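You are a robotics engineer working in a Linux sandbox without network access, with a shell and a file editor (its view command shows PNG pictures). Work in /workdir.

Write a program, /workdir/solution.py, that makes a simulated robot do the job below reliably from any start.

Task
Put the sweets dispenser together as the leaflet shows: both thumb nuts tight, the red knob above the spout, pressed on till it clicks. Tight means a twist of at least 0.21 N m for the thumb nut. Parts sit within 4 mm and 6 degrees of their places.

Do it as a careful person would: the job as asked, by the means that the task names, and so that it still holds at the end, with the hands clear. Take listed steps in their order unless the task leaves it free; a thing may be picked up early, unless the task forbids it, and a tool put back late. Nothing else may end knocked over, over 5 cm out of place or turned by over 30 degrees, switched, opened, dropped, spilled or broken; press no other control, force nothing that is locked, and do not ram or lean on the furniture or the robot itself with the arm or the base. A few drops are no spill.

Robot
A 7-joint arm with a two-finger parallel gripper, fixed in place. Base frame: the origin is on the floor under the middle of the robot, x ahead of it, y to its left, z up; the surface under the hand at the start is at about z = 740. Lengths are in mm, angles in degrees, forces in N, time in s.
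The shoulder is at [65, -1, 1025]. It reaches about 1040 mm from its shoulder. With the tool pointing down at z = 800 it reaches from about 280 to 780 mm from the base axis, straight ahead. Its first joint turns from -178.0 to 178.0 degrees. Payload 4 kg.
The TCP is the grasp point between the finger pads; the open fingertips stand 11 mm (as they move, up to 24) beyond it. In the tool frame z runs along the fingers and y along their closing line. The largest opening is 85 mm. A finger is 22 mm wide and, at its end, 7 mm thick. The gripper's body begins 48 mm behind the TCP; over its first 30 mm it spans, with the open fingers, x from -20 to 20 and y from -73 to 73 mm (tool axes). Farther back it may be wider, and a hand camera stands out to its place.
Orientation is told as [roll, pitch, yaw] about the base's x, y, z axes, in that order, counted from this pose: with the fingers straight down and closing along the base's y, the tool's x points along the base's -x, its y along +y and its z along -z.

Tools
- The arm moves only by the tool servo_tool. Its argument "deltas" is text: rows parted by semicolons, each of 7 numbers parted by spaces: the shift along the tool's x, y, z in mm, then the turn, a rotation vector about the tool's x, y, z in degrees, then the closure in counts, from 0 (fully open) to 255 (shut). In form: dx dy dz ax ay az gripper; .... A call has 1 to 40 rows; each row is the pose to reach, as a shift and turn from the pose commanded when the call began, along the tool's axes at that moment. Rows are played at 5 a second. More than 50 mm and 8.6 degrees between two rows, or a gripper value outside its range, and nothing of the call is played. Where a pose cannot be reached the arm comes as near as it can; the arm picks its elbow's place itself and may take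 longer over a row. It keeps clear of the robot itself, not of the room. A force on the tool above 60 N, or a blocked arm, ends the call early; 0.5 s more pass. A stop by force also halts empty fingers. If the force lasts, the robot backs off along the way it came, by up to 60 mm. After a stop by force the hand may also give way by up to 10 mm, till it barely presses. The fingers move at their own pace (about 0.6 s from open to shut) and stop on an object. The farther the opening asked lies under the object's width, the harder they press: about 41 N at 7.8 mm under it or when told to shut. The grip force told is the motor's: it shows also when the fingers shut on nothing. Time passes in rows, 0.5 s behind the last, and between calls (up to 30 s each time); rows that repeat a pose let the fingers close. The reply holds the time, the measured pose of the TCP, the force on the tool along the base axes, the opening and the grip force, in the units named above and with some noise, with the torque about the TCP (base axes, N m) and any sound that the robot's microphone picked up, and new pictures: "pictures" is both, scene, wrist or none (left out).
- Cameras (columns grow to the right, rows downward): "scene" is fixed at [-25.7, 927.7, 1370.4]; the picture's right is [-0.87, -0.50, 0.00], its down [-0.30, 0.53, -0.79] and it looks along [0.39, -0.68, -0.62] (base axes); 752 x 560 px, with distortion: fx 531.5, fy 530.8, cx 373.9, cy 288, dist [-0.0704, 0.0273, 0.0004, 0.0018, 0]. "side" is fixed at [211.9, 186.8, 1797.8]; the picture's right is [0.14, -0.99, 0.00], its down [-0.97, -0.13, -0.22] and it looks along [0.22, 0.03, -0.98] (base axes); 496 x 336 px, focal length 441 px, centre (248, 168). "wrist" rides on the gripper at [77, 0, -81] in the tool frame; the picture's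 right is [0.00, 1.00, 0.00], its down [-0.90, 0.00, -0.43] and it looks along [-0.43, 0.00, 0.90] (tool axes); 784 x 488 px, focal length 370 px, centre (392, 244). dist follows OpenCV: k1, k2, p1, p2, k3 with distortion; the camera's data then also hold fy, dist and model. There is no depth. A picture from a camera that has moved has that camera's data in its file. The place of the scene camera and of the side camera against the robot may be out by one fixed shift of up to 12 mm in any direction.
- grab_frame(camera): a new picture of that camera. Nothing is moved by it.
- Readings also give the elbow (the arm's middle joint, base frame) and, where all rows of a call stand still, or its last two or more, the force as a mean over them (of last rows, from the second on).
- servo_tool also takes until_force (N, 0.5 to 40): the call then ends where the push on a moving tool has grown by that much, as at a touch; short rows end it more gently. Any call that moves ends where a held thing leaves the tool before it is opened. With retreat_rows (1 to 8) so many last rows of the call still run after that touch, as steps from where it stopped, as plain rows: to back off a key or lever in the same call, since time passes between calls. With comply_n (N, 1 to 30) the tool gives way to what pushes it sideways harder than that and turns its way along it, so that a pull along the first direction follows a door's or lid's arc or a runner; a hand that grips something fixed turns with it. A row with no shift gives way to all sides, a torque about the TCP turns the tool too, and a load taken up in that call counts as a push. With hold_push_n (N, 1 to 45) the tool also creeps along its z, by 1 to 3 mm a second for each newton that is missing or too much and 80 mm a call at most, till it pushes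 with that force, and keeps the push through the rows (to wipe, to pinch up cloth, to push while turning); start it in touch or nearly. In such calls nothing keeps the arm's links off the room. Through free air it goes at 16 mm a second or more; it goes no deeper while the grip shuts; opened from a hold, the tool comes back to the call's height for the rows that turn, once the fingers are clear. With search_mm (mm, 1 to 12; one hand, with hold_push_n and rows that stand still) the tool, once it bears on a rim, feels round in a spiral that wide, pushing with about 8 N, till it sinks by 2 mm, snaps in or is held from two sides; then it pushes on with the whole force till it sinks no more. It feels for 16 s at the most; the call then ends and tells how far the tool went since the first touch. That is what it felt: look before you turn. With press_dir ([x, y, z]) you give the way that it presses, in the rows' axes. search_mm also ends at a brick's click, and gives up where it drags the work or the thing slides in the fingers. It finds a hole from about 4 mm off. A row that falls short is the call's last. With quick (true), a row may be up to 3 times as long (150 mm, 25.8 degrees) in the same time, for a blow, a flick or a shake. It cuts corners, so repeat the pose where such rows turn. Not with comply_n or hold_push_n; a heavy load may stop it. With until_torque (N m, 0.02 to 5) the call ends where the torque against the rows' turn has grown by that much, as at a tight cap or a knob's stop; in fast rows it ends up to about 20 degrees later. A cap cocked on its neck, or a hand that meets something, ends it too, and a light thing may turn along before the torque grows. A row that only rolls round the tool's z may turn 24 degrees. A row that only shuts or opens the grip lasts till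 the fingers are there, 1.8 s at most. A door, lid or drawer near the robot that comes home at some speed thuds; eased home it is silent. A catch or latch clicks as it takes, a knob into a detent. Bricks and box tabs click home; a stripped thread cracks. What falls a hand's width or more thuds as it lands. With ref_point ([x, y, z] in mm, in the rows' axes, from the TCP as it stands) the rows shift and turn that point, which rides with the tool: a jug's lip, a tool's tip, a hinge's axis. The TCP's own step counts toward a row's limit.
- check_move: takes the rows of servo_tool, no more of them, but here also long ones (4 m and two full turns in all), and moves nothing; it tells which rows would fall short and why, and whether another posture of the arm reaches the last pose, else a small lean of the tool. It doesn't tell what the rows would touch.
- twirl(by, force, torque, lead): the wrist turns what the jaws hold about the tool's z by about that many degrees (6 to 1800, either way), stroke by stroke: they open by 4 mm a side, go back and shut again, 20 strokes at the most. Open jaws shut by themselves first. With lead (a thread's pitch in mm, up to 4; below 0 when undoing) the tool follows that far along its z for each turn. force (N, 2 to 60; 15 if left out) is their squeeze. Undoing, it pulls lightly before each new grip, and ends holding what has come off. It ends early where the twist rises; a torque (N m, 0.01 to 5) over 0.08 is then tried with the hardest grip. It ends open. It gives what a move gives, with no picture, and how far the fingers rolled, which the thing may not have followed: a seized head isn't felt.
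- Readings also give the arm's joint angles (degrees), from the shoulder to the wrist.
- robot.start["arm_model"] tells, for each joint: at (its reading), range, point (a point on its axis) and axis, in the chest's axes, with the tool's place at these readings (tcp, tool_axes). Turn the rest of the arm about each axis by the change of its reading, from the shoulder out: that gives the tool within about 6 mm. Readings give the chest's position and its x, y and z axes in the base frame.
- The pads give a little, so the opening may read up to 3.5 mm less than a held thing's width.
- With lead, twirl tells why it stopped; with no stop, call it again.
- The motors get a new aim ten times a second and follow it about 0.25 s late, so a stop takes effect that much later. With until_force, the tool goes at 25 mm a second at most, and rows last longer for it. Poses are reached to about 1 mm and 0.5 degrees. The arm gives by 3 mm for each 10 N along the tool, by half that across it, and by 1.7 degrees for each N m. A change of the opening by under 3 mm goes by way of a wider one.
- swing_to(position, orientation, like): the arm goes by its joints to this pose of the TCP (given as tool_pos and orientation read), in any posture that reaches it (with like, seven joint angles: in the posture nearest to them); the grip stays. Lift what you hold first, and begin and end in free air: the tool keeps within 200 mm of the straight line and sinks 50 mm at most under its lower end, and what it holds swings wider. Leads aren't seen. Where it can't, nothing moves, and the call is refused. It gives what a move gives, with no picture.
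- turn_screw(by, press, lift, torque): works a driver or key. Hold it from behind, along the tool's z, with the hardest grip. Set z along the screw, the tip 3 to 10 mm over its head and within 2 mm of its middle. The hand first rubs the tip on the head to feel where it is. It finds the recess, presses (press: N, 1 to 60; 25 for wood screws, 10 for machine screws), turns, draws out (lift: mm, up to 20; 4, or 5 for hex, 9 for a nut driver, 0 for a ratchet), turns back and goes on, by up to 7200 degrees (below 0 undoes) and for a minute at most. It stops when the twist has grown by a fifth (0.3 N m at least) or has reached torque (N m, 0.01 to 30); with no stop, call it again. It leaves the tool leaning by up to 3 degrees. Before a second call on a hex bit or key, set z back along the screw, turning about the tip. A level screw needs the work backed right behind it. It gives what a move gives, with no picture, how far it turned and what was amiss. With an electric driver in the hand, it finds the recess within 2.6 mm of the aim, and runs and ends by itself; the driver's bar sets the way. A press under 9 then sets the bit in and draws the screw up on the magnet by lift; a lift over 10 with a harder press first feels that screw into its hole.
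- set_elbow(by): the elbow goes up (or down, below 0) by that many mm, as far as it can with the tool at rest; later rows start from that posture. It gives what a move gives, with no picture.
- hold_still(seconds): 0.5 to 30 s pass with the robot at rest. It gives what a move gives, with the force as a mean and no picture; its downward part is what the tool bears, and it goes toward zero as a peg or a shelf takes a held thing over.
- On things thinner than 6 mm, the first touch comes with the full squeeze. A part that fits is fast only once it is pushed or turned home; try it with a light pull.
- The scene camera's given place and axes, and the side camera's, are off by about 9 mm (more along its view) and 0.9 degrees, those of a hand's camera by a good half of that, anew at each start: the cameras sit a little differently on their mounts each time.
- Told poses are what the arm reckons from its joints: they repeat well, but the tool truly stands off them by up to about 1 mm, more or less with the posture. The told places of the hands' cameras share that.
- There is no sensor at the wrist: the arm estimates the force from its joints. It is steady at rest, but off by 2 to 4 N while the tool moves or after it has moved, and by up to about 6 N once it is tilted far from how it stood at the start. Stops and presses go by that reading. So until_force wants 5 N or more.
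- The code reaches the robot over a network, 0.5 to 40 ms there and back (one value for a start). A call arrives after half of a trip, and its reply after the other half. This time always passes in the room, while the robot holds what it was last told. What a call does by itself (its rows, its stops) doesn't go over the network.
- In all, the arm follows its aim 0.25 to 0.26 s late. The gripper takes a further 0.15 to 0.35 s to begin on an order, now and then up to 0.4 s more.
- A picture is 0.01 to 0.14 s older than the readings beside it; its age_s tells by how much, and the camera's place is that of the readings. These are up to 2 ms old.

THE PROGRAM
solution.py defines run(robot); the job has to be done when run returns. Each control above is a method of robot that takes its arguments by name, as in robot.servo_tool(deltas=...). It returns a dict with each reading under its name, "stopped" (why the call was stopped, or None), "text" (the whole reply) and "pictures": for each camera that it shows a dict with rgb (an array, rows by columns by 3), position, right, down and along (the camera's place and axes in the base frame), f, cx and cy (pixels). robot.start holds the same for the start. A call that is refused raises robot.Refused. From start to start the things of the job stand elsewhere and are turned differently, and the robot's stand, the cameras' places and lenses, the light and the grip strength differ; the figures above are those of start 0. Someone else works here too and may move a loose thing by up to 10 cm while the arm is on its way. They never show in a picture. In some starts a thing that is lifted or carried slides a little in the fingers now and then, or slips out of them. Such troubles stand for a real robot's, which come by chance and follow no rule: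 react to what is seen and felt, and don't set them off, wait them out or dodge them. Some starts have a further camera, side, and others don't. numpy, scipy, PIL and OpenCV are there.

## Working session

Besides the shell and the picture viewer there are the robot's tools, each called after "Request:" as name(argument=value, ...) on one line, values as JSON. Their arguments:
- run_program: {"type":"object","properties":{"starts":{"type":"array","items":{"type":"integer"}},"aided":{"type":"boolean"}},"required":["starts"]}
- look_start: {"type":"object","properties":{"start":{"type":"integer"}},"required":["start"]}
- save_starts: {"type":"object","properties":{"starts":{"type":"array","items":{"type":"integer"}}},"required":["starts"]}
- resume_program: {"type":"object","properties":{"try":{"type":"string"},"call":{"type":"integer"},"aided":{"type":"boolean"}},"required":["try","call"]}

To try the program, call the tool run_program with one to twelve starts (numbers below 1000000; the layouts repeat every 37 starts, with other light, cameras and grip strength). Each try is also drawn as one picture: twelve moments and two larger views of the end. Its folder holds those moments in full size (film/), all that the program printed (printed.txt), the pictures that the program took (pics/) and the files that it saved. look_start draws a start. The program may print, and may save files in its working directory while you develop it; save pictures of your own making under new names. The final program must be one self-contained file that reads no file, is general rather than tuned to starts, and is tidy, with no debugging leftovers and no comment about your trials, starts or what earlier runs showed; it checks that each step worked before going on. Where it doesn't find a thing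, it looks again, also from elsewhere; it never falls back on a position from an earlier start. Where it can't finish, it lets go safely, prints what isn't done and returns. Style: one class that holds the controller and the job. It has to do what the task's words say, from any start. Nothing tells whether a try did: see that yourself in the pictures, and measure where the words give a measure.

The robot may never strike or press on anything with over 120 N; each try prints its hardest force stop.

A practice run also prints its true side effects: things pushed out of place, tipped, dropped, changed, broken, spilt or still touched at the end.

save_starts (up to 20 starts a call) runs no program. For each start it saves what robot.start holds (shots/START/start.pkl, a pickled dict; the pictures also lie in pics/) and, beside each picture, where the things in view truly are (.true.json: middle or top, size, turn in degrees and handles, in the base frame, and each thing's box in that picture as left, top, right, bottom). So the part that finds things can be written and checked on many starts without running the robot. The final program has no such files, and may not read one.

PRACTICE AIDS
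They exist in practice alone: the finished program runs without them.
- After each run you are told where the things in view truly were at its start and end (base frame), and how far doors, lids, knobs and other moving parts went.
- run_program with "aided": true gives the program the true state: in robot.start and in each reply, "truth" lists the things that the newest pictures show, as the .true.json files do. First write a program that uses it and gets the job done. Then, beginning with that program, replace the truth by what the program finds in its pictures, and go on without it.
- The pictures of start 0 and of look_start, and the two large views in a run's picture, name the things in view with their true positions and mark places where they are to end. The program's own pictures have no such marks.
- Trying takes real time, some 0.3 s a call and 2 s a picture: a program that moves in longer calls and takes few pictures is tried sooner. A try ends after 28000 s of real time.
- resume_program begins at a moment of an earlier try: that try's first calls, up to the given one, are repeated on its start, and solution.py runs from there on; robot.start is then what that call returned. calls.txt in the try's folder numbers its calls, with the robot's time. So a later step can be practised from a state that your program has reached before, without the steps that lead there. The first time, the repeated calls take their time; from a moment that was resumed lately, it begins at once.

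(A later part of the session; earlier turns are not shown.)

```bash
cd /workdir && cat dev/src/p4.py dev/src/p4b.py
```

```text
    # ------------------------------------------------------------ seeing

    def look(self):
        """A new picture of the wrist camera."""
        picture = self.robot.grab_frame(camera='wrist')['pictures']['wrist']
        axes = Rotation.from_matrix(np.c_[picture['right'], picture['down'], picture['along']])
        told = pose(picture['position'], axes.as_matrix())
        self.bias += (told @ inv(CAMERA) - self.tool)[:3, 3]
        self.note(self.reply)
        image = picture['rgb'].astype(np.float32)
        image = cv2.GaussianBlur(image * (130 / np.median(image.mean(2))), (0, 0), 0.7)
        return Record(told=told, camera=told @ self.mount, image=image, tool=self.tool, hand=self.hand(),
                      focal=np.array([picture['f'], picture.get('fy', picture['f'])]),
                      centre=np.array([picture['cx'], picture['cy']]) - 0.5)

    def screens(self, view, thing):
        """What may hide a thing in a view."""
        near = [(t.shape, t.pose) for t in self.placed(thing) if t.name != 'leaflet']
        if self.held and self.held is not thing:
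            near.append((self.held.shape, view.tool @ self.hold))
        return [(view.hand, view.tool)] + near

    def fit(self, thing, frame, views, spread, reaches=(6, 4, 3, 2, 2), pivot=None, axes=np.eye(3)):
        """Fit the thing's edges to the views, from a pose that is off by about spread.

        spread holds shifts and turns about the pivot, along the axes; six more values let the
        camera's mount be fitted too.  Gives the pose and the share of edges found.
        """
        model, spread = thing.shape, np.maximum(spread, 1e-3)
        done, pivot = np.zeros(len(spread)), frame[:3, 3] if pivot is None else pivot
        for reach in reaches:
            rows, offsets, weights, trust = [], [], [], []
            for view in views:
                view.camera = view.told @ self.mount
                index = visible(view, model, frame, self.screens(view, thing))
                if len(index) < 8:
                    continue
                points = apply(frame, model.points[index])
                offset, weight, change = match(view, points, model.along[index] @ frame[:3, :3].T, reach)
                rows.append(np.hstack([np.c_[change @ a, np.radians(np.cross(points - p, change)) @ a]
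                                       for p, a in ((pivot, axes),
                                                    (view.camera[:3, 3], -view.told[:3, :3]))]))
                offsets.append(offset)
                weights.append(weight)
                trust += [min(1, 40 / len(index))] * len(index)     # a view's errors go together
            if not rows:
                return frame, 0.0
            rows, offsets, weights = np.vstack(rows), np.hstack(offsets), np.hstack(weights)
            step = robust_step(rows[:, :len(spread)], offsets, weights * trust, reach / 4, spread, done)
            done += step
            frame = pose(pivot + axes @ step[:3], rot(axes @ step[3:6])) @ pose(-pivot) @ frame
            pivot = pivot + axes @ step[:3]
            if len(step) > 6:
                self.mount = shifted(self.mount, step[6:9], step[9:])
        close = np.abs(offsets) < np.maximum(1.2, 0.5 * norm(rows[:, :3], axis=1))
        return frame, np.sum(close & (weights > 0.2)) / (len(offsets) + 6)

    def viewpoint(self, target, distance, yaw, tilt):
        """The tool pose from which the camera sees the target; it looks straight down at tilt 25."""
        axes = rot(yaw * Z) @ rot(tilt * Y) @ DOWN
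        return pose(target - axes @ apply(CAMERA, distance * Z), axes)

    def look_at(self, target, distance, spin, tilt):
        """A view of the target from about there, the camera spun so far from the far side."""
        for spun, more, farther in product((0, -20, 20), (0, 10, -10, 20, -20), (0, 50, 120)):
            tool = self.viewpoint(target, distance + farther, bearing(target) + 180 + spin + spun,
                                  tilt + more)
            if self.attainable(tool):
                self.travel(tool)
                return [self.overview()]
        return []

    def calibrate(self):
        """Fit the stand and the camera's mount together, from views all round the stand."""
        stand, views, share = self.things['stand'], [], 0
        for spin, tilt in ((-130, 0), (-90, 20), (-45, -5), (0, 10), (45, 25), (90, -10), (130, 10)):
            views += self.look_at(apply(stand.pose, [0, -35, 50]), 290, spin, tilt)
        views.sort(key=lambda view: abs(wrap(lean_and_yaw(view.tool)[1] - 180
                                             - bearing(stand.pose[:3, 3]))))
        spread = [8, 8, 1.5, 0.1, 0.1, 3, 6, 6, 10, 0.7, 0.7, 0.7]
        for count in range(1, len(views) + 1):
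            stand.pose, share = self.fit(stand, stand.pose, views[:count], spread[:6 * min(count, 2)],
                                         (16, 12, 8, 6, 4, 3, 2, 2))
        if share < 0.65 or len(views) < 4:
            raise RuntimeError('the stand is not where it was')
        return views

    # ------------------------------------------------------------ finding

    def overview(self):
        """Look, sort the picture's colours, and add the table top in it to the known one."""
        view = self.look()
        view.colours = colours(view.image)
        seen = np.uint8(from_above(view, view.colours['green'], TABLE, 10))
        self.table |= cv2.morphologyEx(seen, cv2.MORPH_OPEN, np.ones((3, 3), np.uint8))
        if np.count_nonzero(self.table) < 100:
            raise RuntimeError('the table is not in view')
        outline = cv2.approxPolyDP(cv2.convexHull(cv2.findNonZero(self.table)), 2, True)
        hull = ConvexHull(outline[:, 0, ::-1] * 10.0 - REACH)
        lengths = norm(np.diff(hull.points[hull.simplices], axis=1)[:, 0], axis=1)
        self.edges = hull.equations
        self.walls = self.edges[(self.edges[:, 2] < -180) & (lengths > 70)]
        return view

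    def survey(self, radius=600, tilt=25, spacing=28):
        """Pictures from high above, all along the table, without leaving it."""
        self.rise(1120)
        views, spots = [], {side: rot(side * Z) @ [radius, 0, TABLE] for side in range(-120, 125, 4)}
        while True:
            tools = {side: self.viewpoint(spot, 540, side + 180, tilt) for side, spot in spots.items()
                     if self.wall_room(spot[None])[0] > 170 and self.off_table(spot) < 30}
            sides = sorted(tools, key=lambda side: abs(side - bearing(self.tool[:3, 3])))
            side = next((s for s in sides if self.attainable(tools[s])), None)
            if side is None:
                return views
            self.travel(tools[side])
            views.append(self.overview())
            spots = {s: spot for s, spot in spots.items() if abs(s - side) >= spacing}

    def chart(self, thing, views, height, cell):
        """A map of the places that the views show as covered, some in the thing's colour."""
        alike = [t for t in self.placed(thing)
                 if thing.colour in ('any', t.colour) or t.name in ('leaflet', 'ticket')]
        corners, sums = cv2.convexHull(cv2.findNonZero(self.table))[:, 0, ::-1] * 10.0 - REACH, 0
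        for view in views:
            view.camera = view.told @ self.mount
            shown = ~np.any([silhouette(view, view.hand, view.tool, 10)]
                            + [silhouette(view, t.shape, t.pose, 2) for t in alike], 0)
            layers = np.dstack([view.colours['any'], view.colours[thing.colour], shown])
            layers = from_above(view, layers * shown[..., None], height, cell)
            eye = view.camera[:3, 3]            # only what is seen against the table counts
            table = eye[:2] + (corners - eye[:2]) * (eye[2] - height) / (eye[2] - TABLE)
            sums = sums + layers * cv2.fillConvexPoly(np.zeros(layers.shape, np.uint8),
                                                      np.int32((table[:, ::-1] + REACH) / cell), (1, 1, 1))
        covered, coloured = np.moveaxis(sums[..., :2] / np.maximum(sums[..., 2:], 1), 2, 0)
        return np.float32(covered ** 2 * np.minimum(1, 2 * coloured) + 0.2 * (sums[..., 2] == 0))

    def best_views(self, thing, frame, views):
        """The four views that show most of the posed thing."""
        return sorted(views, key=lambda view: -len(visible(view, thing.shape, frame,
                                                           self.screens(view, thing)))
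                      / apart(view.camera, frame)[0])[:4]

    def support(self, thing, frame):
        """How far the posed thing floats over the table and the stand; below zero it is sunk in."""
        return min(apply(frame, thing.shape.rim)[:, 2].min() - TABLE,
                   *(room(thing.shape, frame, t.shape, t.pose) for t in self.placed(thing)
                     if t.done or t.name == 'stand'))

    def match_on_table(self, thing, views, rests):
        """The best match for a thing that lies in one of the ways: its merit and its pose."""
        model, best = thing.shape, (0, None)
        cell = max(2.5, model.radius / 25)
        for rest in rests:
            chart = self.chart(thing, views, outline_height(model, rest), cell)
            for score, frame in distinct(thing, footprint_matches(chart, cell, model, rest), 8):
                if thing.name == 'leaflet' and frame[:2, 1] @ frame[:2, 3] < 0:
                    continue                    # it faces the robot
                near = self.best_views(thing, frame, views)
                frame, share = self.fit(thing, frame, near, [10, 10, 0, 0, 0, 8], WIDE)
                if thing.fell:
                    frame, share = self.fit(thing, frame, near, [3, 3, 4, 5, 5, 5], WIDE[1:])
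                    share -= 0.3 * (abs(self.support(thing, frame)) > 3.5)
                best = max(best, (share + score / 2, frame), key=lambda match: match[0])
        return best

    def find(self, thing, views):
        """Search the views for a thing; True if it is found."""
        if thing.name == 'ticket' and not thing.fell:
            return self.find_ticket(thing, self.things['rest'], views)
        rests = [thing.usual]
        if thing.fell:                          # it may lie any way up, also on the stand's plate
            rests = [shifted(rest, lift * Z) for rest in thing.rests for lift in (0, 11)]
        merit, frame = self.match_on_table(thing, views, rests)
        found = merit > (0.6 if thing.name == 'stand' else 0.75)
        if found:
            thing.pose = frame
        return found

    def find_ticket(self, ticket, rest, views):
        """The ticket leans in the slot of its rest; the two are looked for as one."""
        known, ticket.pose, rest.pose = (ticket.pose, rest.pose), None, None
        merit, frame = self.match_on_table(self.things['rest with ticket'], views, [rest.usual])
        if merit < 0.75:
            ticket.pose, rest.pose = known
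            return False
        rest.pose = frame
        frames = [frame @ turn(yaw * Z) @ LEANING for yaw in (0, 180)]
        near = self.best_views(ticket, frames[0], views)
        ticket.pose, share = max((self.fit(ticket, f, near, [2, 0.7, 0.3, 2, 0, 1], WIDE[1:],
                                           axes=frame[:3, :3]) for f in frames),
                                 key=lambda result: result[1])
        return share > 0.4

    def search(self, things, views):
        """Find the things in the views or, failing that, in new ones from other places."""
        for radius, tilt in ((None, None), (500, 10), (700, 30), (600, 15)):
            if radius:
                views = views[-8:] + self.survey(radius, tilt)
            things = [thing for thing in things if not self.find(thing, views)]
            if not things:
                return
        raise LookupError('the %s is nowhere to be seen' % things[0].name)

    def take_stock(self):
        """Find the leaflet and the stand, calibrate the camera, and find the loose things."""
        views = [self.overview(), *self.survey()]
        self.search([self.things['leaflet'], self.things['stand']], views)
        views += self.calibrate()
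        self.find(self.things['leaflet'], views)
        self.search(self.loose(), views)
        left, right = self.things['left nut'], self.things['right nut']
        if (left.pose - right.pose)[:3, 3] @ self.things['stand'].pose[:3, 0] > 0:
            left.pose, right.pose = right.pose, left.pose       # each stud gets the nearer nut

    def loose(self):
        """The parts that are not yet in place, those first that are easiest to tell."""
        return sorted((t for t in self.things.values() if t.grips and not t.done),
                      key=lambda t: (t.colour == 'any', t.name == 'housing', -t.shape.radius))

    def close_views(self, target, count):
        places = ((320, 0, 25), (260, 45, 0), (260, -60, 0))
        return [view for place in places[:count] for view in self.look_at(target, *place)]

    def views_round(self, target):
        """Slanting views from close by, which show what way round a fallen part lies."""
        return [view for spin in (-135, -45, 45, 135) for view in self.look_at(target, 190, spin, -15)]

    def find_at_seat(self, thing):
        """Look whether a part is at or near its seat, straight or askew."""
        seat = self.seat(thing)
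        views = self.close_views(apply(seat, thing.shape.middle), 3)
        if views:
            self.follow_stand(views, thing)
        starts = [thing.pose, seat, shifted(seat, 5 * seat[:3, 2]), seat @ thing.turns[1]]
        frame, share = max((self.fit(thing, f, views, [4, 4, 4, 6, 6, 6], WIDE) for f in starts),
                           key=lambda result: result[1])
        if share > 0.55:
            thing.pose = frame
        return share > 0.55

    def locate(self, thing):
        """Find a part afresh from close by; if it has gone, search the whole table for it."""
        if thing.fell and norm((thing.pose - self.seat(thing))[:2, 3]) < 50 and self.find_at_seat(thing):
            return
        for _ in range(2):
            target = np.r_[apply(thing.pose, thing.shape.middle)[:2], TABLE + 15]
            if self.find(thing, self.close_views(target, 2 + thing.fell)):
                if thing.fell:
                    self.find(thing, self.views_round(apply(thing.pose, thing.shape.middle)))
                return
            views = self.survey()
            for other in self.loose():
                self.find(other, views)
            self.search([thing], views)
        raise RuntimeError('the %s cannot be made out' % thing.name)
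```

```bash
cd /workdir && cat dev/src/p5.py dev/src/p6.py
```

```text
    # ------------------------------------------------------------ planning

    def price(self, tool, way, length, opening, thing):
        """What it costs to have the tool at the pose, having come that far along the way."""
        hand, others = self.hand(opening), self.placed(thing)
        if (self.room_for(hand, tool, []) < 2.5
                or self.wall_room(apply(tool, hand.rim - 110 * Z)).min() < 35):
            return math.inf
        cost = max(self.posture(shifted(tool, -back * way))[0] for back in (0, length))
        if cost == math.inf:
            return cost
        gap = min(self.room_for(hand, shifted(tool, -back), others)
                  for back in (0 * way, length / 2 * way, length * way, 40 * tool[:3, 2]))
        return cost + 6 * max(0, 5 - gap) if gap > 0.5 else math.inf

    def cheapest(self, thing, grip, options, opening, bound=math.inf):
        """The least cost under the bound of having a thing so gripped at a pose, and that pose.

        An option is a cost of its own, a pose, and the direction and length of the way there.
        """
        best = bound, None
        options = [(cost + 0.75 * slant(-(frame @ grip.tool)[:3, 2]), frame, way, length)
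                   for cost, frame, way, length in options if (frame @ grip.tool)[2, 2] < -0.3]
        for cost, frame, way, length in sorted(options, key=lambda option: option[0]):
            if cost < best[0]:
                cost += self.price(frame @ grip.tool, way, length, opening, thing)
                best = min(best, (cost, frame), key=lambda pair: pair[0])
        return best

    def plan(self, thing, grips, endings):
        """The cheapest way to take a thing to one of endings(grip), or None."""
        best, starts = Record(cost=math.inf), [thing.pose @ spin for spin in thing.turns]
        for grip in sorted(grips, key=lambda g: g.cost + min(slant(-(s @ g.tool)[:3, 2])
                                                             for s in starts)):
            options = [(grip.cost, start, (start @ grip.tool)[:3, 2], 60) for start in starts]
            cost, start = self.cheapest(thing, grip, options, grip.opening, best.cost)
            if start is not None:
                more, goal = self.cheapest(thing, grip, endings(grip), grip.width + 8, best.cost - cost)
                if goal is not None:
                    best = Record(cost=cost + more, grip=grip, start=start, goal=goal)
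        return best if best.cost < math.inf else None

    def seat(self, thing):
        """Where a part belongs, given how the thing that receives it stands."""
        base = self.things[thing.base]
        yaw = bearing(base.pose[:3, 1]) - 90
        return pose(base.pose[:3, 3], rot(yaw * Z)) @ inv(base.seat) @ thing.seat

    def plan_fitting(self, thing):
        """How to take a part straight to its seat.

        A nut is held so that the hand can turn it, the knob so that the camera sees it end on.
        """
        seat, grips, turns = self.seat(thing), thing.grips, thing.turns
        if 'nut' in thing.name:
            seat, grips, turns = shifted(seat, 6 * Z), grips[:1], turns[:1]
        if thing.name == 'knob':
            grips = [grip for grip in grips if slant(unit((grip.tool @ CAMERA)[:3, 3])) < 32]
        endings = [(0, seat @ spin, -seat[:3, 2], thing.way_in + 25) for spin in turns]
        return self.plan(thing, grips, lambda grip: endings)

    def resting_places(self, thing, grip, spot):
        """Ways to put a gripped thing down at the spot; the more upright, the cheaper."""
        found = []
        for lean in range(-60, 61, 15):
            axes = rot(lean * Y) @ DOWN @ grip.tool[:3, :3].T
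            tilt = abs(slant(axes[:, 1]) - 90) if thing.name == 'wheel' else slant(axes[:, 2])
            centred = pose(-axes @ thing.shape.middle * [1, 1, 0]
                           - (thing.shape.rim @ axes[2]).min() * Z, axes)
            found += [(6 * tilt, pose(spot, rot(yaw * Z)) @ centred, -Z, 40) for yaw in range(0, 360, 45)]
        return found

    def free_spot(self, thing):
        """The spot on the table, at a handy distance, with the most room round it."""
        others = np.vstack([apply(t.pose, t.shape.rim) for t in self.placed(thing)])

        def merit(spot):
            gap = norm((others - spot)[:, :2], axis=1).min() - thing.shape.radius
            return (min(gap, 110) - 0.25 * abs(norm(spot[:2]) - 540)
                    - 0.05 * norm(spot - thing.pose[:3, 3]))

        spots = [rot(side * Z) @ [radius, 0, TABLE]
                 for side in range(-180, 180, 4) for radius in range(425, 700, 25)]
        return max((spot for spot in spots if self.off_table(spot) < -130), key=merit)

    # ------------------------------------------------------------ handling

    def place_again(self, thing, spread, reaches):
        """Look for the pose of a thing that lies still; it has to be about where it was."""
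        yaw = 0 if len(thing.turns) == 12 and abs(thing.pose[2, 2]) > 0.9 else spread
        frame, share = self.fit(thing, thing.pose, [self.look()], [spread, spread, 0, 0, 0, yaw], reaches)
        if share < 0.35:
            raise RuntimeError('the %s is not where it was' % thing.name)
        return frame

    def grasp(self, thing, plan):
        grip, thing.pose = plan.grip, plan.start
        tool = thing.pose @ grip.tool
        self.fingers(grip.opening)
        hovers = [tool @ pose(-back * Z) for back in (110, 85, 60)]
        self.travel(next(t for t in hovers if self.posture(t)[0] < math.inf), [tool])
        thing.pose = self.place_again(thing, 5, WIDE)
        self.feel(thing.pose @ grip.tool @ pose(-28 * Z), 10, 5)
        thing.pose = self.place_again(thing, 2, NARROW)
        tool = thing.pose @ grip.tool
        self.move(tool @ pose(-28 * Z), exact=True)
        if not self.feel(tool, 10, 3) and apart(self.tool, tool)[0] > 3:
            raise RuntimeError('the fingers met something on their way to the %s' % thing.name)
        self.move(tool, exact=True)
        self.grip, self.least, hold = grip, max(0.7, grip.width - 5), inv(self.tool) @ thing.pose
        self.fingers(0)
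        if not self.least < self.opening < grip.width + 5:
            raise RuntimeError('the fingers missed the %s' % thing.name)
        self.strength = self.reply['finger_force']
        self.place_again(thing, 2, NARROW)
        self.held, self.hold = thing, hold

    def lift(self):
        self.move(self.within_reach(shifted(self.tool, 30 * Z), 728))

    def inspect(self, view):
        """Find how the held thing sits in the fingers: it may have slid down or swung between them."""
        thing, closing = self.held, view.tool[:3, 1]
        across = unit(np.cross(closing, Z))
        axes = np.c_[across, closing, np.cross(across, closing)]
        pivot, best = apply(view.tool, (fingertip(self.opening) - 6) * Z), (0, self.hold)
        for drop in (0, 2.5, 5, 7.5, 10):
            frame, share = self.fit(thing, shifted(view.tool @ self.hold, -drop * axes[:, 2]), [view],
                                    [0.5, 0.5, 1, 0.6, 1.5, 0.6], NARROW, pivot, axes)
            best = max(best, (share - 0.05 * (drop > 0), inv(view.tool) @ frame),
                       key=lambda guess: guess[0])
        self.hold = best[1]

    def move_stand(self, frame):
        """Take the stand, with all that is on it, to be at the pose."""
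        stand = self.things['stand']
        change = frame @ inv(stand.pose)
        for thing in self.placed():
            if thing.done or thing is stand:
                thing.pose = change @ thing.pose

    def follow_stand(self, views, thing):
        """Fit the stand, which may slide, and then the thing that is to receive the part."""
        stand, base = self.things['stand'], self.things[thing.base]
        frame, share = self.fit(stand, stand.pose, views, [1.5, 1.5, 0, 0, 0, 0.5], NARROW)
        for shift in (4 * Y, -4 * Y, 9 * Y, 15 * Y, 5 * X, -5 * X) if share < 0.8 else ():
            other, more = self.fit(stand, stand.pose @ pose(shift), views, [3, 3, 0, 0, 0, 1], WIDE[1:])
            if more > share + 0.08:
                frame, share = other, more
        self.stand_lost = share < 0.3
        if self.stand_lost:
            raise RuntimeError('the stand is not where it was')
        if share > 0.5:
            self.move_stand(frame)
        if base is not stand:
            frame, share = self.fit(base, base.pose, views, [0.7, 0.7, 0, 0, 0, 0.7], NARROW[1:])
            if share > 0.5:
                base.pose = frame

    def find_stand_again(self, thing):
        stand = Record(**vars(self.things['stand']))
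        self.search([stand], self.survey())
        self.move_stand(stand.pose)
        self.follow_stand(self.close_views(apply(stand.pose, [0, -35, 50]), 3), thing)

    def seat_tool(self, spin, back):
        """The tool pose that has the held part so far short of its seat."""
        return self.seat(self.held) @ pose(back * Z) @ spin @ inv(self.hold)

    def shortfall(self):
        return (inv(self.seat(self.held)) @ self.tool @ self.hold)[2, 3]

    def offer(self, spin):
        """Line the held part up with its seat, and feel its way in till it meets something."""
        thing = self.held
        self.move(self.seat_tool(spin, thing.way_in + 10))
        view = self.look()
        self.inspect(view)
        self.follow_stand([view], thing)
        self.move(self.seat_tool(spin, thing.way_in + 4), exact=True)
        return not self.feel(self.seat_tool(spin, -7), 7, 1.5)

    def grope(self):
        """Let the held part, which bears on a rim, feel round for its opening."""
        way = -self.seat(self.held)[:3, 2] @ self.tool[:3, :3]
        self.play([self.tool] * 3, hold_push_n=8, search_mm=4, press_dir=way.round(4).tolist())

    def release(self):
        thing, self.held = self.held, None
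        thing.pose, thing.fell = self.tool @ self.hold, True
        self.fingers(self.grip.width + 8)
        self.move(self.within_reach(self.tool @ pose(-55 * Z), 728))

    def set_down(self):
        """Put the held thing down on a free spot of the table."""
        thing, grip = self.held, Record(tool=inv(self.hold))
        places = self.resting_places(thing, grip, self.free_spot(thing))
        goal = self.cheapest(thing, grip, places, self.grip.width + 8)[1]
        if goal is None:
            raise RuntimeError('there is no place to put the %s down' % thing.name)
        self.travel(shifted(goal, 30 * Z) @ grip.tool, [goal @ grip.tool])
        self.feel(shifted(goal, -12 * Z) @ grip.tool, 6, 2)
        self.release()
        thing.fell = slant(thing.pose[:3, 2]) > 8 or thing.name == 'ticket'

    def back_off(self):
        """After a setback: put down what is held, or open the fingers and draw them back."""
        if self.held:
            self.move(self.tool @ pose(self.hold[:3, 2] * self.way_out()))
            self.set_down()
        elif self.tool[2, 3] < 1100:
            self.fingers(max(self.opening, self.grip.width) + 8)
            self.move(self.within_reach(self.tool @ pose(-50 * Z), 728))

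    def way_out(self):
        """How far the held part has to go back to be free of its seat."""
        place = (inv(self.seat(self.held)) @ self.tool @ self.hold)[:3, 3]
        return max(0, self.held.way_in + 20 - place[2]) if norm(place[:2]) < 20 else 0

    # ------------------------------------------------------------ the job

    def insert(self, thing, spin):
        """Lower the held part into its seat and let it go."""
        limit = min(0.5 * thing.way_in, 9)
        for count in range(6):
            touched = self.offer(spin)
            if touched and count and self.shortfall() > limit:
                self.grope()
            if touched and self.shortfall() < limit:
                return self.release()
        raise RuntimeError('the %s does not go into its seat' % thing.name)

    def press_on(self, knob, spin):
        """Bring the held knob onto the shaft, and push it home."""
        for count in range(4):
            if self.offer(spin) and count and self.shortfall() > 12:
                self.grope()
            if self.push_home():
                return self.release()
        raise RuntimeError('the knob does not click')

    def push_home(self):
        """Push the held knob along the shaft till it clicks; True if it has."""
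        for force in (12, 20, 30):
            if not self.clicked and self.shortfall() < 12:
                self.feel(self.tool @ pose(-8 * self.hold[:3, 2]), force, 1)
        return self.clicked

    def start_thread(self, nut):
        """Set the held nut on its stud, and turn it till a light pull finds it caught."""
        for _ in range(4):
            if self.offer(turn(STROKE * Z)):
                axis = pose((self.tool @ self.hold)[:3, 3])
                self.play([axis @ turn(-angle * Z) @ inv(axis) @ self.tool
                           for angle in np.linspace(0, 2 * STROKE, 10)[1:]])
                if not self.feel(shifted(self.tool, 7 * Z), 8, 0.7):
                    self.move(shifted(self.tool, -2 * Z))
                    self.held, nut.pose, nut.fell = None, self.tool @ self.hold, True
                    return self.fingers(33)
        raise RuntimeError('the %s does not catch on its stud' % nut.name)

    def round_nut(self, nut, roll, height=2):
        """The tool pose, so far rolled, that has the fingers round a nut on its stud."""
        return shifted(self.seat(nut) @ nut.grips[0].tool, height * Z, roll * Z)

    def twist(self, nut, torque):
        """Give the nut a stroke with the hardest grip; True if the twist rose to the torque."""
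        self.move(self.round_nut(nut, 30))
        reply = self.note(self.robot.twirl(by=60, force=60, torque=torque, lead=1))
        return 'twist' in (reply['stopped'] or '')

    def tighten(self, nut):
        """Run a caught nut down in short strokes, which the hopper leaves room for, and tighten it.

        Weak fingers slip on the nut's ribs and gain little with each stroke, so they make more.
        """
        shut, wide = [round(255 * (1 - opening / OPEN)) for opening in (23, 33)]
        rolls = [self.round_nut(nut, roll) for roll in np.linspace(STROKE, -STROKE, 4)]
        self.move(rolls[0], exact=True)
        for _ in range(6):
            self.play((rolls + rolls[::-1]) * 5, ([shut] * 4 + [wide] * 4) * 5)
        if not any(self.twist(nut, SNUG) and self.twist(nut, SNUG) for _ in range(20)):
            raise RuntimeError('the %s does not come to bear' % nut.name)
        for _ in range(round(max(4, 2.3 * (36 - self.strength)))):
            self.twist(nut, FIRM)
        if not any(self.twist(nut, SNUG) for _ in range(3)):
            raise RuntimeError('the %s does not stay tight' % nut.name)
        self.move(self.round_nut(nut, 0))
        self.move(self.round_nut(nut, 0, 57))
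        nut.pose = self.seat(nut)

    def engaged(self, thing):
        """Whether a nut is on its stud, or the knob on its shaft, however far."""
        frame = inv(self.seat(thing)) @ thing.pose
        return (norm(frame[:2, 3]) < 4 and -6 < frame[2, 3] < thing.way_in + 5
                and abs(frame[2, 2]) > 0.96)

    def seated(self, thing):
        shift, angle = mismatch(thing, thing.pose, self.seat(thing))
        return shift < 3.5 and (angle < 5 or thing.name == 'wheel')

    def confirm(self, thing):
        """Look at a part that has just been let go; True if it sits in its place."""
        view = self.look()
        self.follow_stand([view], thing)
        frame, share = self.fit(thing, thing.pose, [view], [2, 2, 1.5, 2, 2, 2], NARROW)
        if share > 0.5:
            thing.pose = frame
        return share > 0.5 and self.seated(thing)

    def turn_over(self, thing):
        """Put a part that cannot be taken straight to its seat down in a better way."""
        spot = self.free_spot(thing)
        plan = self.plan(thing, thing.grips, lambda grip: self.resting_places(thing, grip, spot))
        if plan is None:
            raise RuntimeError('the %s cannot be gripped where it lies' % thing.name)
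        self.grasp(thing, plan)
        self.lift()
        self.set_down()

    def bring(self, thing, spin):
        """Carry the gripped part to its seat."""
        self.lift()
        self.travel(self.seat_tool(spin, thing.way_in + 30), [self.seat_tool(spin, 0)])
        self.inspect(self.look())

    def attempt(self, thing):
        """Take the next step towards having the part in its place; True once it is there."""
        self.locate(thing)
        if 'nut' in thing.name and self.engaged(thing):
            self.fingers(36)
            self.travel(self.round_nut(thing, STROKE, 50), [self.round_nut(thing, STROKE)])
            if not self.feel(self.round_nut(thing, STROKE), 10):
                raise RuntimeError('the fingers met something on their way to the %s' % thing.name)
            self.tighten(thing)
            return True
        if self.seated(thing) and (self.clicked or thing.name != 'knob'):
            return True
        plan = self.plan_fitting(thing)
        if plan is None:
            self.turn_over(thing)
            return False
        self.grasp(thing, plan)
        spin = inv(self.seat(thing)) @ plan.goal
        if 'nut' in thing.name:
            self.bring(thing, turn(STROKE * Z))
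            self.start_thread(thing)
            self.tighten(thing)
        elif thing.name != 'knob':
            self.bring(thing, spin)
            self.insert(thing, spin)
            return self.confirm(thing)
        elif not self.engaged(thing):
            self.bring(thing, spin)
            self.press_on(thing, spin)
        elif self.push_home():
            self.release()
        else:
            raise RuntimeError('the knob does not click')
        return self.clicked or thing.name != 'knob'

    def install(self, thing):
        for count in range(10):
            try:
                if count:
                    self.back_off()
                if self.stand_lost:
                    self.find_stand_again(thing)
                if self.attempt(thing):
                    seat = self.seat(thing)
                    thing.pose = min((thing.pose @ spin for spin in thing.turns),
                                     key=lambda frame: apart(frame, seat)[1])
                    thing.done = True
                    return print('The %s is in place.' % thing.name)
            except RuntimeError as setback:
                print('Setback: %s.' % setback)
        raise RuntimeError('the %s does not get into its place' % thing.name)

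    def assemble(self):
        parts = [thing for thing in self.things.values() if thing.grips]
        try:
            self.take_stock()
            for thing in parts:
                self.install(thing)
        except (RuntimeError, LookupError, self.robot.Refused) as reason:
            print('Stopped, as %s. Not in place: %s.'
                  % (reason, ', '.join(thing.name for thing in parts if not thing.done)))
            with suppress(RuntimeError, self.robot.Refused):
                self.back_off()
        if not self.held:
            self.rise(1120)


def run(robot):
    Assembler(robot).assemble()
```

```bash
cd /workdir && cat dev/src/p2.py dev/m11.py dev/harness.py dev/build.py dev/ld.py dev/t15.py dev/t10.py
```

```text
# ---------------------------------------------------------------- pictures

def project(view, points):
    seen = apply(inv(view.camera), points)
    return seen[..., :2] / np.maximum(seen[..., 2:], 1) * view.focal + view.centre


def sample(image, pixels):
    """The image's values at the pixels; zero outside the image."""
    grid = pixels.reshape(len(pixels), -1, 2).astype(np.float32)
    values = cv2.remap(image, grid, None, cv2.INTER_LINEAR)
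    return values.reshape(pixels.shape[:-1] + image.shape[2:])


def visible(view, model, frame, screens=(), border=6):
    """The indices of the model's edge points that the view shows; screens are (shape, pose)."""
    eye = view.camera[:3, 3]
    own_eye, points = apply(inv(frame), eye), apply(frame, model.points)
    rays, pixels = unit(own_eye - model.points), project(view, points)
    shown = ((rays * model.left).sum(1) * (rays * model.right).sum(1) <= 0)
    shown &= np.abs((rays * model.along).sum(1)) < 0.95
    shown &= (points - eye) @ view.camera[:3, 2] > 20
    shown &= ((pixels > border) & (pixels < np.array(view.image.shape[1::-1]) - border)).all(1)
    index = np.flatnonzero(shown)
    for other, place in [(model, frame), *screens]:
        points = apply(inv(place) @ frame, model.points[index] + 0.4 * model.out[index])
        index = index[~hidden(other.opaque, points, apply(inv(place), eye))]
    return index


def match(view, points, along, reach):
    """Look for an edge within reach pixels across each edge point.

    Gives the offsets in pixels, their weights, and how each offset changes as its point moves.
    """
    pixels = project(view, points)
    tangent = unit(project(view, points + 0.1 * along) - pixels)
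    normal = tangent[:, ::-1] * [1, -1]
    steps = np.arange(-reach - 1.5, reach + 1.6, 0.5)
    track = pixels[:, None] + steps[:, None] * normal[:, None]
    profile = sum(sample(view.image, track + k * tangent[:, None]) for k in (-1.5, 0, 1.5)) / 3
    slope, steps = norm(profile[:, 2:] - profile[:, :-2], axis=2), steps[2:-2]
    before, here, after = slope[:, :-2], slope[:, 1:-1], slope[:, 2:]
    merit = ((here >= before) & (here > after)) * np.minimum(here, 30)
    merit *= np.exp(-0.5 * (steps / (0.6 * reach)) ** 2)
    best = np.arange(len(points)), merit.argmax(1)
    a, b, c = before[best], here[best], after[best]
    weight = np.clip((b - 3) / 12, 0, 1) * (merit[best] > 0)
    offset = np.where(weight > 0, steps[best[1]] + (a - c) / np.minimum(a - 2 * b + c, -1e-6) / 4, 0)
    seen, normal = apply(inv(view.camera), points), normal * view.focal
    change = np.c_[normal, -(normal * seen[:, :2]).sum(1) / seen[:, 2]] / seen[:, 2:]
    return offset, weight, change @ view.camera[:3, :3].T


def robust_step(rows, offsets, weights, scale, spread, done):
    """The least-squares step that outliers do not sway; spread and done describe the prior."""
    step = np.zeros(len(spread))
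    for _ in range(5):
        weighted = rows.T * weights / (1 + ((offsets - rows @ step) / scale) ** 2) / (2 * scale) ** 2
        step = np.linalg.solve(weighted @ rows + np.diag(spread ** -2.0),
                               weighted @ offsets - done / spread ** 2)
    return step



def silhouette(view, model, frame, grow=4):
    """Where the model covers the picture, grown by some pixels."""
    mask = np.zeros(view.image.shape[:2], np.uint8)
    for solid in model.solids:
        pixels = project(view, apply(frame, solid)).clip(-9000, 9000).round().astype(np.int32)
        cv2.fillConvexPoly(mask, cv2.convexHull(pixels), 1)
    return cv2.dilate(mask, np.ones((2 * grow + 1, 2 * grow + 1), np.uint8)) > 0


def colours(image):
    """How much each pixel is red, yellow, blue, the table top's green, or any other thing."""
    logs = np.log(cv2.GaussianBlur(image, (0, 0), 0.8) + 25)
    tint = logs[..., ::2] - logs[..., 1:2]      # red and blue against green
    bright = logs[..., 1] > math.log(95)
    greenest = bright & (tint[..., 0] < np.percentile(tint[bright][:, 0], 10))
    tint -= np.median(tint[greenest], axis=0)
    grey = np.float32([0.16, 0.08])             # as seen from the table's tint
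    pale, off = [tint @ axis / (grey @ grey) for axis in (grey, grey[::-1] * [1, -1])]
    slope = np.hypot(*[cv2.Sobel(logs.mean(2), cv2.CV_32F, *axis) for axis in ((1, 0), (0, 1))]) / 8
    count, patches = cv2.connectedComponents(np.uint8((pale < 0.75) & (np.abs(off) < 0.45)
                                                      & (slope < 0.025)), connectivity=4)
    sure = np.bincount(patches[bright & (pale < 0.25)], minlength=count)
    top = np.uint8((sure > np.maximum(150, 0.15 * np.bincount(patches.ravel())))[patches] & (patches > 0))
    green = np.exp(logs[..., 1] - np.median(logs[greenest][:, 1])) * (1 - pale)     # less the sheen
    doubt = (pale > 0.3) & (green < 0.62)       # a shadow, or a white wall that the table tints
    maps = {'any': np.maximum(1 - cv2.dilate(top, np.ones((3, 3), np.uint8)), 0.6 * doubt),
            'green': top * (pale < 0.35)}
    hue = np.degrees(np.arctan2(tint[..., 1] - grey[1], tint[..., 0] - grey[0]))
    for name, middle, width in (('red', -26, 36), ('yellow', -84, 22), ('blue', 135, 30)):
        maps[name] = (norm(tint - grey, axis=2) - 0.12) * 8 * (np.abs(hue - middle) < width)
    return {name: np.float32(values.clip(0, 1)) for name, values in maps.items()}


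def from_above(view, image, height, cell):
    """The image laid out on a level plane; rows go along x, columns along y, from -REACH on."""
    grid = np.array([[0, cell, -REACH], [cell, 0, -REACH], [0, 0, height], [0, 0, 1]])
    lens = np.vstack([np.c_[np.diag(view.focal), view.centre], Z])
    return cv2.warpPerspective(image, lens @ inv(view.camera)[:3] @ grid, (int(2 * REACH / cell),) * 2,
                               flags=cv2.INTER_NEAREST | cv2.WARP_INVERSE_MAP)


def footprint(model, axes, cell):
    """A pattern that counts the cells under the model for it, and those round them against it."""
    margin, half = max(2, round(model.radius / 8 / cell)), math.ceil(model.radius / cell)
    mask = np.zeros((2 * (half + margin) + 1,) * 2, np.uint8)
    for solid in model.solids:
        corners = (solid - model.middle) @ axes[1::-1].T / cell + half + margin
        cv2.fillConvexPoly(mask, cv2.convexHull(np.int32(corners * 16)), 1, shift=4)
    whole = cv2.morphologyEx(mask, cv2.MORPH_CLOSE, np.ones((3, 3), np.uint8))
    cv2.fillPoly(whole, cv2.findContours(whole, cv2.RETR_EXTERNAL, cv2.CHAIN_APPROX_SIMPLE)[0], 1)
    ring = cv2.dilate(whole, np.ones((2 * margin + 1,) * 2, np.uint8)) - whole
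    return np.float32(mask / mask.sum() - ring / ring.sum())


def outline_height(model, frame):
    """The height at which the posed model's outline, seen from above, is widest."""
    rim = apply(frame, model.rim)
    spans = norm(rim[:, :2] - rim[:, :2].mean(0), axis=1)
    return rim[spans > spans.max() - 1.5, 2].max()


def footprint_matches(chart, cell, model, rest):
    """Scores and poses at which the footprint of a model that rests so suits the chart."""
    margin = np.ones((int(model.radius / cell),) * 2, np.uint8)
    left, top, width, height = cv2.boundingRect(cv2.dilate(np.uint8(chart > 0.25), margin))
    for yaw in range(0, 360, 10 if model.radius < 100 else 3) if width else []:
        frame = turn(yaw * Z) @ rest
        scores = cv2.filter2D(chart[top:top + height, left:left + width], -1,
                              footprint(model, frame[:3, :3], cell), borderType=cv2.BORDER_CONSTANT)
        for _ in range(3):
            _, score, _, spot = cv2.minMaxLoc(scores)
            cv2.circle(scores, spot, int(model.radius / cell), -1, -1)
            place = np.array([spot[1] + top, spot[0] + left]) * cell - REACH
            yield score, shifted(frame, np.r_[place - apply(frame, model.middle)[:2], 0])


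def distinct(thing, matches, count):
    """The best of the scored poses that are not nearly the same as a better one."""
    kept = []
    for score, frame in sorted(matches, key=lambda entry: -entry[0]):
        if score < 0.2 or len(kept) == count:
            break
        if not any(shift < thing.shape.radius / 2 and angle < 35
                   for shift, angle in (mismatch(thing, frame, other) for _, other in kept)):
            kept.append((score, frame))
    return kept
class Job(Dev):
    quiet=True; told=set()
    def fit(s,thing,frame,views,*a,**k):
        new,share=Assembler.fit(s,thing,frame,views,*a,**k); who=sys._getframe(1).f_code.co_name
        if who in('place_again','confirm') or who=='follow_stand' and (a[0][0]<3 or norm((new-thing.pose)[:3,3])>2 and share>.6): s.show(who,views[-1],thing,share,new,frame,a,k)
        return new,share
    def inspect(s,view):
        old=view.tool@s.hold; super().inspect(view); new=view.tool@s.hold
        s.show('inspect',view,s.held,Assembler.fit(s,s.held,new,[view],[0]*6,(2,))[1],new,old)
    def twist(s,nut,torque):
        r=super().twist(nut,torque); s.tw=getattr(s,'tw','')+('%s'%('SF'[torque>.2] if r else 'sf'[torque>.2])); return r
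    def tighten(s,nut):
        s.tw=''
        try: return super().tighten(nut)
        finally: print('  tighten N',s.strength,s.tw)
    def overview(s):
        v=super().overview(); s.dump('over',v,table=s.table); cv2.imwrite('v%03d_over.jpg'%s.shots,v.rgb[::-1,::-1,::-1]); v.n=s.shots
        for t in v.truth or []:
            n,P=true_pose(t); T=[x for x in s.things.values() if n in x.name and x.pose is not None and x is not s.held]
            if T:
                d=min(norm(apply(x.pose,x.shape.middle)[:2]-t['centre'][:2]) for x in T)
                if d>20 and (n,tuple(t['centre'])) not in s.told: s.told.add((n,tuple(t['centre']))); print('  TRUTH moved',n,t['centre'],t['yaw'],t['tilt'],round(d))
        return v
    def match_on_table(s,thing,views,rests):
        m,f=super().match_on_table(thing,views,rests); e=''
        if f is not None:
            c=apply(f,thing.shape.middle); T=[t for v in views for t in v.truth or [] if NAMES[t['name']] in thing.name]
            e='at %s up %s yaw %.0f'%(c.round(0),f[2,:3].round(2),bearing(f[:3,1])-90)
            if T: t=min(T,key=lambda t:norm(c-t['centre'])); e+=' err %s tyaw %s tilt %s'%((c-t['centre']).round(0),t['yaw'],t['tilt'])
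        print('  find',thing.name,'v%s'%[v.n for v in views][-3:],'%.2f'%m,e); return m,f
    def calibrate(s):
        V=super().calibrate(); print('cal',len(V),s.mount[:3,3].round(1)); return V
    def plan(s,thing,*a):
        t=time.process_time(); p=super().plan(thing,*a)
        print('  plan',thing.name,p and '%d (grip %d w%.0f, %d, %d)'%(p.cost,p.grip.cost,p.grip.width,slant(-(p.start@p.grip.tool)[:3,2]),slant(-(p.goal@p.grip.tool)[:3,2])),'cpu %.0f'%(time.process_time()-t)); return p
    def offer(s,spin):
        r=super().offer(spin); print('  offer',r,'short %.1f'%s.shortfall(),s.reply['force']); return r
    def grope(s):
        p=s.tool; super().grope(); print('  grope',(s.tool-p)[:3,3].round(1),'short %.1f'%s.shortfall(),s.reply['text'][:0],s.reply['stopped'])
    def seated(s,thing):
        r=super().seated(thing); d=inv(s.seat(thing))@thing.pose
        if norm(d[:3,3])<30: print('  seated',r,d[:3,3].round(1),np.round(mismatch(thing,thing.pose,s.seat(thing)),1))
        return r
    def attempt(s,thing):
        s.mark(thing.name+str(s.robot.n)); return super().attempt(thing)
    def back_off(s):
        print('  at t',s.reply['t'],'call',s.robot.n,'tool',s.tool[:3,3].round(0),'open',s.opening); return super().back_off()
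def run(robot):
    a=Job(robot,STATE)
    if STATE: a.take_stock=lambda:None; inst=a.install; a.install=lambda t: t.done or inst(t)
    out=sys.stdout; sys.stdout=open('log.txt','w',buffering=1)
    try: a.assemble()
    finally:
        sys.stdout.close(); sys.stdout=out
        L=open('log.txt').read().split('\n'); print('placed',sum(t.done for t in a.things.values()),'N',a.strength,[l for l in L if l.startswith(('Setback','Stopped'))][:12])


# ======================================================= dev harness
import sys, pickle, time
np.set_printoptions(suppress=True)
import time, base64, zlib
NAMES={'catch dish':'dish','wheel housing':'housing','paddle wheel':'wheel','sweets hopper':'hopper','hopper baffle':'baffle','hopper lid':'lid','sweets ticket':'ticket','dispenser knob':'knob','dispenser stand':'stand','ticket rest':'rest','leaflet':'leaflet','thumb nut':'nut'}
def true_pose(t):
    n=NAMES[t['name']]; R=rot(t['yaw']*Z); p=np.array(t['centre'],float); p[2]=TABLE
    if n=='stand': p+=R@[0,44,0]
    if n=='wheel': p+=R@[0,9.8,18.7]; R=R@rot(30*Y)
    if n=='ticket': p[2]+=5
    return n,pose(p,R)
def draw(view,items,scale=1):
    im=np.clip(view.image,0,255).astype(np.uint8)
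    if scale!=1: im=cv2.resize(im,None,fx=scale,fy=scale,interpolation=cv2.INTER_CUBIC)
    for (model,frame,screens),col in zip(items,[(255,0,255)]+[(0,255,255)]*20):
        for u in (project(view,apply(frame,model.points[visible(view,model,frame,screens)]))+.5)*scale-.5:
            cv2.circle(im,tuple(np.round(u*16).astype(int)),10,col,-1,cv2.LINE_AA,4)
    return im
class Proxy:
    def __init__(s,r): s.r=r; s.n=0; s.start=r.start; s.Refused=r.Refused; s.truth=r.start.get('truth'); s.pic=None
    def __getattr__(s,k):
        f=getattr(s.r,k)
        def g(**a):
            s.n+=1; r=f(**a)
            if r.get('pictures'): s.truth=r.get('truth'); s.pic=r['pictures'].get('wrist')
            if r.get('stopped') and 'as much as was asked' not in r['stopped'] and 'torque asked' not in r['stopped']: print('   [%d %s stopped: %s]'%(s.n,k,r['stopped'][:200]))
            if 'out of reach' in r['text']: print('   [%d out of reach]'%s.n)
            if 'would fall short' in r: print('   [%d check: %s]'%(s.n,r['would fall short'][:160]))
            if k=='swing_to': print('   [%d swing]'%s.n)
            for key in r:
                if 'sound' in key or 'heard' in key: print('   [%d %s: %s]'%(s.n,key,r[key]))
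            return r
        return g
class Dev(Assembler):
    def __init__(s,robot,state=None):
        s.shots=0; s.bias=np.zeros(3)
        if state is None: super().__init__(Proxy(robot))
        else:
            d=pickle.loads(zlib.decompress(base64.b64decode(state))); s.robot=Proxy(robot); s.robot.n=d.pop('n')
            s.things=catalogue(); held=d.pop('held')
            for k,v in d.pop('things').items(): vars(s.things[k]).update(v)
            s.stand_lost=False; s.clicked=False; s.strength=36; vars(s).update(d); s.held=held and s.things[held]
            if 'tool_pos' in robot.start: s.note(robot.start)
    def mark(s,name,extra=None):
        d={k:v for k,v in vars(s).items() if k not in('robot','things','held','reply')}
        d.update(n=s.robot.n,held=s.held and s.held.name,extra=extra,things={k:{a:b for a,b in vars(t).items() if a in('pose','done','fell')} for k,t in s.things.items()})
        pickle.dump(d,open('mark_%s.pkl'%name.replace(' ','_'),'wb')); print('== mark',name,'call',s.robot.n,'t',s.reply.get('t'),'cpu %.0f'%time.process_time())
    def look(s):
        v=super().look(); v.truth=s.robot.truth; v.opening=s.opening; v.rgb=s.robot.pic['rgb']; return v
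    def dump(s,tag,view,**more):
        s.shots+=1
        d={k:v for k,v in vars(view).items() if k in('told','camera','tool','focal','centre','truth','opening','rgb')}
        d.update(more,mount=s.mount,held=s.held and s.held.name,hold=s.hold,poses={k:t.pose for k,t in s.things.items()})
        pickle.dump(d,open('v%03d_%s.pkl'%(s.shots,tag.replace(' ','_')),'wb'))
    quiet=False
    def fit(s,thing,frame,views,*a,**k):
        new,share=super().fit(thing,frame,views,*a,**k)
        if not s.quiet: s.show(sys._getframe(1).f_code.co_name,views[-1],thing,share,new,frame,a,k)
        return new,share
    def show(s,tag,view,thing,share,frame=None,old=None,a=None,k=None):
        if frame is None: frame=old=view.tool@s.hold if thing is s.held else thing.pose
        s.dump(tag+'_'+thing.name,view,frame=frame,name=thing.name,old=old,args=a,kw=k)
        items=[(thing.shape,frame,s.screens(view,thing))]+[(t.shape,t.pose,s.screens(view,t)) for t in s.placed(thing) if t.name=='stand' and 0]
        cv2.imwrite('v%03d_%s_%s.jpg'%(s.shots,tag,thing.name.replace(' ','_')),draw(view,items)[::-1,::-1,::-1])
        err=''
        for t in view.truth or []:
            n,P=true_pose(t)
            if n in thing.name:
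                c=apply(frame,(thing.shape.rim.min(0)+thing.shape.rim.max(0))/2)
                if norm(c-t['centre'])<30: err=' err %s yaw %.1f tilt %s'%((c-t['centre']).round(1),wrap(bearing(frame[:3,1])-90-t['yaw'],180 if len(thing.turns)<12 else 30),t['tilt'])
        print('  v%03d %s %s %.2f d %s %s%s'%(s.shots,tag,thing.name,share,(frame-old)[:3,3].round(1),rotvec(frame[:3,:3]@old[:3,:3].T).round(1),err))
    def from_truth(s,truth):
        for t in truth:
            n,P=true_pose(t)
            if n=='nut': n='left nut' if s.things['left nut'].pose is None or apart(s.things['left nut'].pose,P)[0]<5 else 'right nut'
            s.things[n].pose=P
    def refind(s,thing):
        s.fingers(80); s.move(s.within_reach(shifted(s.tool,60*Z),720))
        p=thing.pose[:3,3]*[1,1,0]+TABLE*Z; old=thing.pose; thing.pose=None
        s.travel(s.within_reach(s.viewpoint(p,480,bearing(p)+180,25),710))
        T=[t for t in s.look().truth if NAMES[t['name']] in thing.name]
        t=min(T,key=lambda t:norm(np.array(t['centre'])[:2]-p[:2])+3*abs(t['centre'][2]-750)); print('  refound',t)
        thing.pose=true_pose(t)[1]
    def retry(s,name,job):
        for k in range(4):
            try: return job()
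            except LookupError as e:
                print('  !!',e,'t',s.reply['t']); s.refind(s.things[name])
        raise RuntimeError('gave up')
import sys,glob,pickle,zlib,base64
# build.py [main.py [mark.pkl]]
src=''.join(open(f).read() for f in sorted(glob.glob('/workdir/dev/src/p*.py')))
open('/workdir/dev/core.py','w').write(src+open('/workdir/dev/harness.py').read())
if len(sys.argv)>1 and sys.argv[1]=='final': open('/workdir/solution.py','w').write(src)
elif len(sys.argv)>1:
    st='None'
    if len(sys.argv)>2:
        raw=open(sys.argv[2],'rb').read(); st=repr(base64.b64encode(zlib.compress(raw)).decode()); print('resume call',pickle.loads(raw)['n'])
    open('/workdir/solution.py','w').write(src+open('/workdir/dev/harness.py').read()+'\nSTATE='+st+'\n'+open(sys.argv[1]).read())
from core import *
import glob,os
class R: 
    start=pickle.load(open('/workdir/shots/0/start.pkl','rb')); Refused=Exception
A=Dev(R())
def loadv(f):
    d=pickle.load(open(f,'rb')); v=Record(**d); im=d['rgb'].astype(np.float32)
    v.image=cv2.GaussianBlur(im*(130/np.median(im.mean(2))),(0,0),.7); v.hand=hand_shape(round(d['opening'])); v.file=os.path.basename(f)
    return v
def setup(v):
    A.mount=v.mount; A.held=v.held and A.things[v.held]; A.hold=v.hold; A.tool=v.tool; A.opening=v.opening
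    for k,p in v.poses.items(): A.things[k].pose=p
def sheet(ims,out='/workdir/dev/m.png',cols=2):
    h=max(i.shape[0] for i in ims); w=max(i.shape[1] for i in ims)
    ims=[np.pad(i,((0,h-i.shape[0]),(0,w-i.shape[1]),(0,0))) for i in ims]
    while len(ims)%cols: ims.append(ims[0]*0)
    cv2.imwrite(out,np.vstack([np.hstack(ims[i:i+cols]) for i in range(0,len(ims),cols)])[...,::-1])
def label(im,t):
    im=np.ascontiguousarray(im); cv2.putText(im,t,(4,16),0,.55,(255,255,0),1,cv2.LINE_AA); return im
def from_mark(path):
    class R: start={}; Refused=Exception
    return Dev(R(),base64.b64encode(zlib.compress(open(path,'rb').read())).decode())
from ld import *
import json
# offline planning over layouts
for s in map(int,sys.argv[1:]):
    class R: start=pickle.load(open(f'/workdir/shots/{s}/start.pkl','rb')); Refused=Exception
    A=Dev(R()); T=[]
    for f in glob.glob(f'/workdir/shots/{s}/pics/*.true.json'):
        d=json.load(open(f)); d=d['things'] if isinstance(d,dict) else d
        for t in d:
            if 'centre' in t and not any(u['name']==t['name'] and norm(np.subtract(u['centre'],t['centre']))<3 for u in T): T.append(t)
    A.from_truth(T); st=A.things['stand'].pose
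    if st is None: print(s,'no stand'); continue
    A.edges=np.array([[*-st[:2,1],100+st[:2,1]@A.shoulder[:2]*0+100]]); out=[]
    for th in A.things.values():
        if not th.grips: continue
        if th.pose is None: out.append(th.name+' ?')
        else:
            p=A.plan_fitting(th)
            if p is None:
                spot=A.free_spot(th); p=A.plan(th,th.grips,lambda g:A.resting_places(th,g,spot)); n=1
                while p is not None and n<4:
                    th.pose=p.goal
                    if slant(th.pose[:3,2])>8 and th.name!='wheel': out.append('(tilt %.0f)'%slant(th.pose[:3,2]))
                    q=A.plan_fitting(th)
                    if q: break
                    spot=A.free_spot(th); p=A.plan(th,th.grips,lambda g:A.resting_places(th,g,spot)); n+=1
                out.append('%s REGRIP%d %s'%(th.name,n,p and '%d>%s'%(p.cost,q and round(q.cost))))
            elif p.cost>90 or th.name=='knob': out.append('%s %d(g%d %d %d)'%(th.name,p.cost,p.grip.cost,slant(-(p.start@p.grip.tool)[:3,2]),slant(-(p.goal@p.grip.tool)[:3,2])))
        th.pose=A.seat(th); th.done=True
    print(s,'r%.0f'%norm(st[:2,3]),'; '.join(out),flush=True)
from ld import *
B=from_mark('/workdir/runs/032_start27/mark_right_nut421.pkl')
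k=B.things['right nut']; print((inv(B.things['stand'].pose)@k.pose).round(2))
for g in k.grips:
    if g.cost: continue
    out=[]
    for sp in k.turns:
        t=k.pose@sp@g.tool
        if t[2,2]>-.3: continue
        c=B.price(t,t[:3,2],60,g.opening,k)
        out.append('%.0f'%c if c<1e9 else '(%s)'%min((room(B.hand(g.opening),t,o.shape,o.pose).round(0),o.name[:3]) for o in B.placed(k))[0])
    if out: print(round(slant(-g.tool[:3,2])),' '.join(out))
```

```bash
cd /workdir && python3 dev/build.py dev/m11.py && cd dev && export OMP_NUM_THREADS=1 && (timeout 560 python3 t15.py $(seq 0 18) > o1.txt 2>&1 & timeout 560 python3 t15.py $(seq 19 36) > o2.txt 2>&1; wait); cat o1.txt o2.txt
```

```text
0 r571 knob 170(g32 59 41)
1 r570 knob 170(g32 59 41); baffle 114(g20 30 30)
2 r624 knob 164(g32 59 29)
3 no stand
4 r621 knob 151(g16 45 52)
5 r621 knob 161(g32 59 30)
6 r622 knob 158(g32 59 30)
7 r576 left nut REGRIP1 50>11; knob 157(g32 59 41)
8 r571 knob 158(g32 59 41)
9 no stand
10 no stand
11 r624 knob 142(g32 59 30)
12 r576 knob REGRIP1 10>171
13 no stand
14 no stand
15 r521 knob 215(g32 59 41)
16 no stand
17 r526 knob 176(g32 59 41)
18 r596 knob 169(g16 45 52)
19 no stand
20 r570 knob 178(g32 59 41)
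21 r575 knob 185(g32 59 29)
22 r526 left nut REGRIP1 51>10; right nut REGRIP1 51>11; knob 184(g32 59 41)
23 r575 knob 173(g32 59 30)
24 r583 knob 164(g32 59 29)
25 no stand
26 no stand
27 r621 knob 165(g16 45 52)
28 r621 knob 159(g32 59 29)
29 r575 knob 188(g16 45 52)
30 r571 knob 171(g32 59 41)
31 r571 right nut REGRIP1 45>11; knob 162(g32 59 41)
32 r571 knob 171(g32 59 41)
33 r621 knob 140(g32 59 29)
34 no stand
35 r682 hopper 108(g60 29 29); knob 139(g16 29 64); baffle REGRIP1 88>18
36 no stand
```

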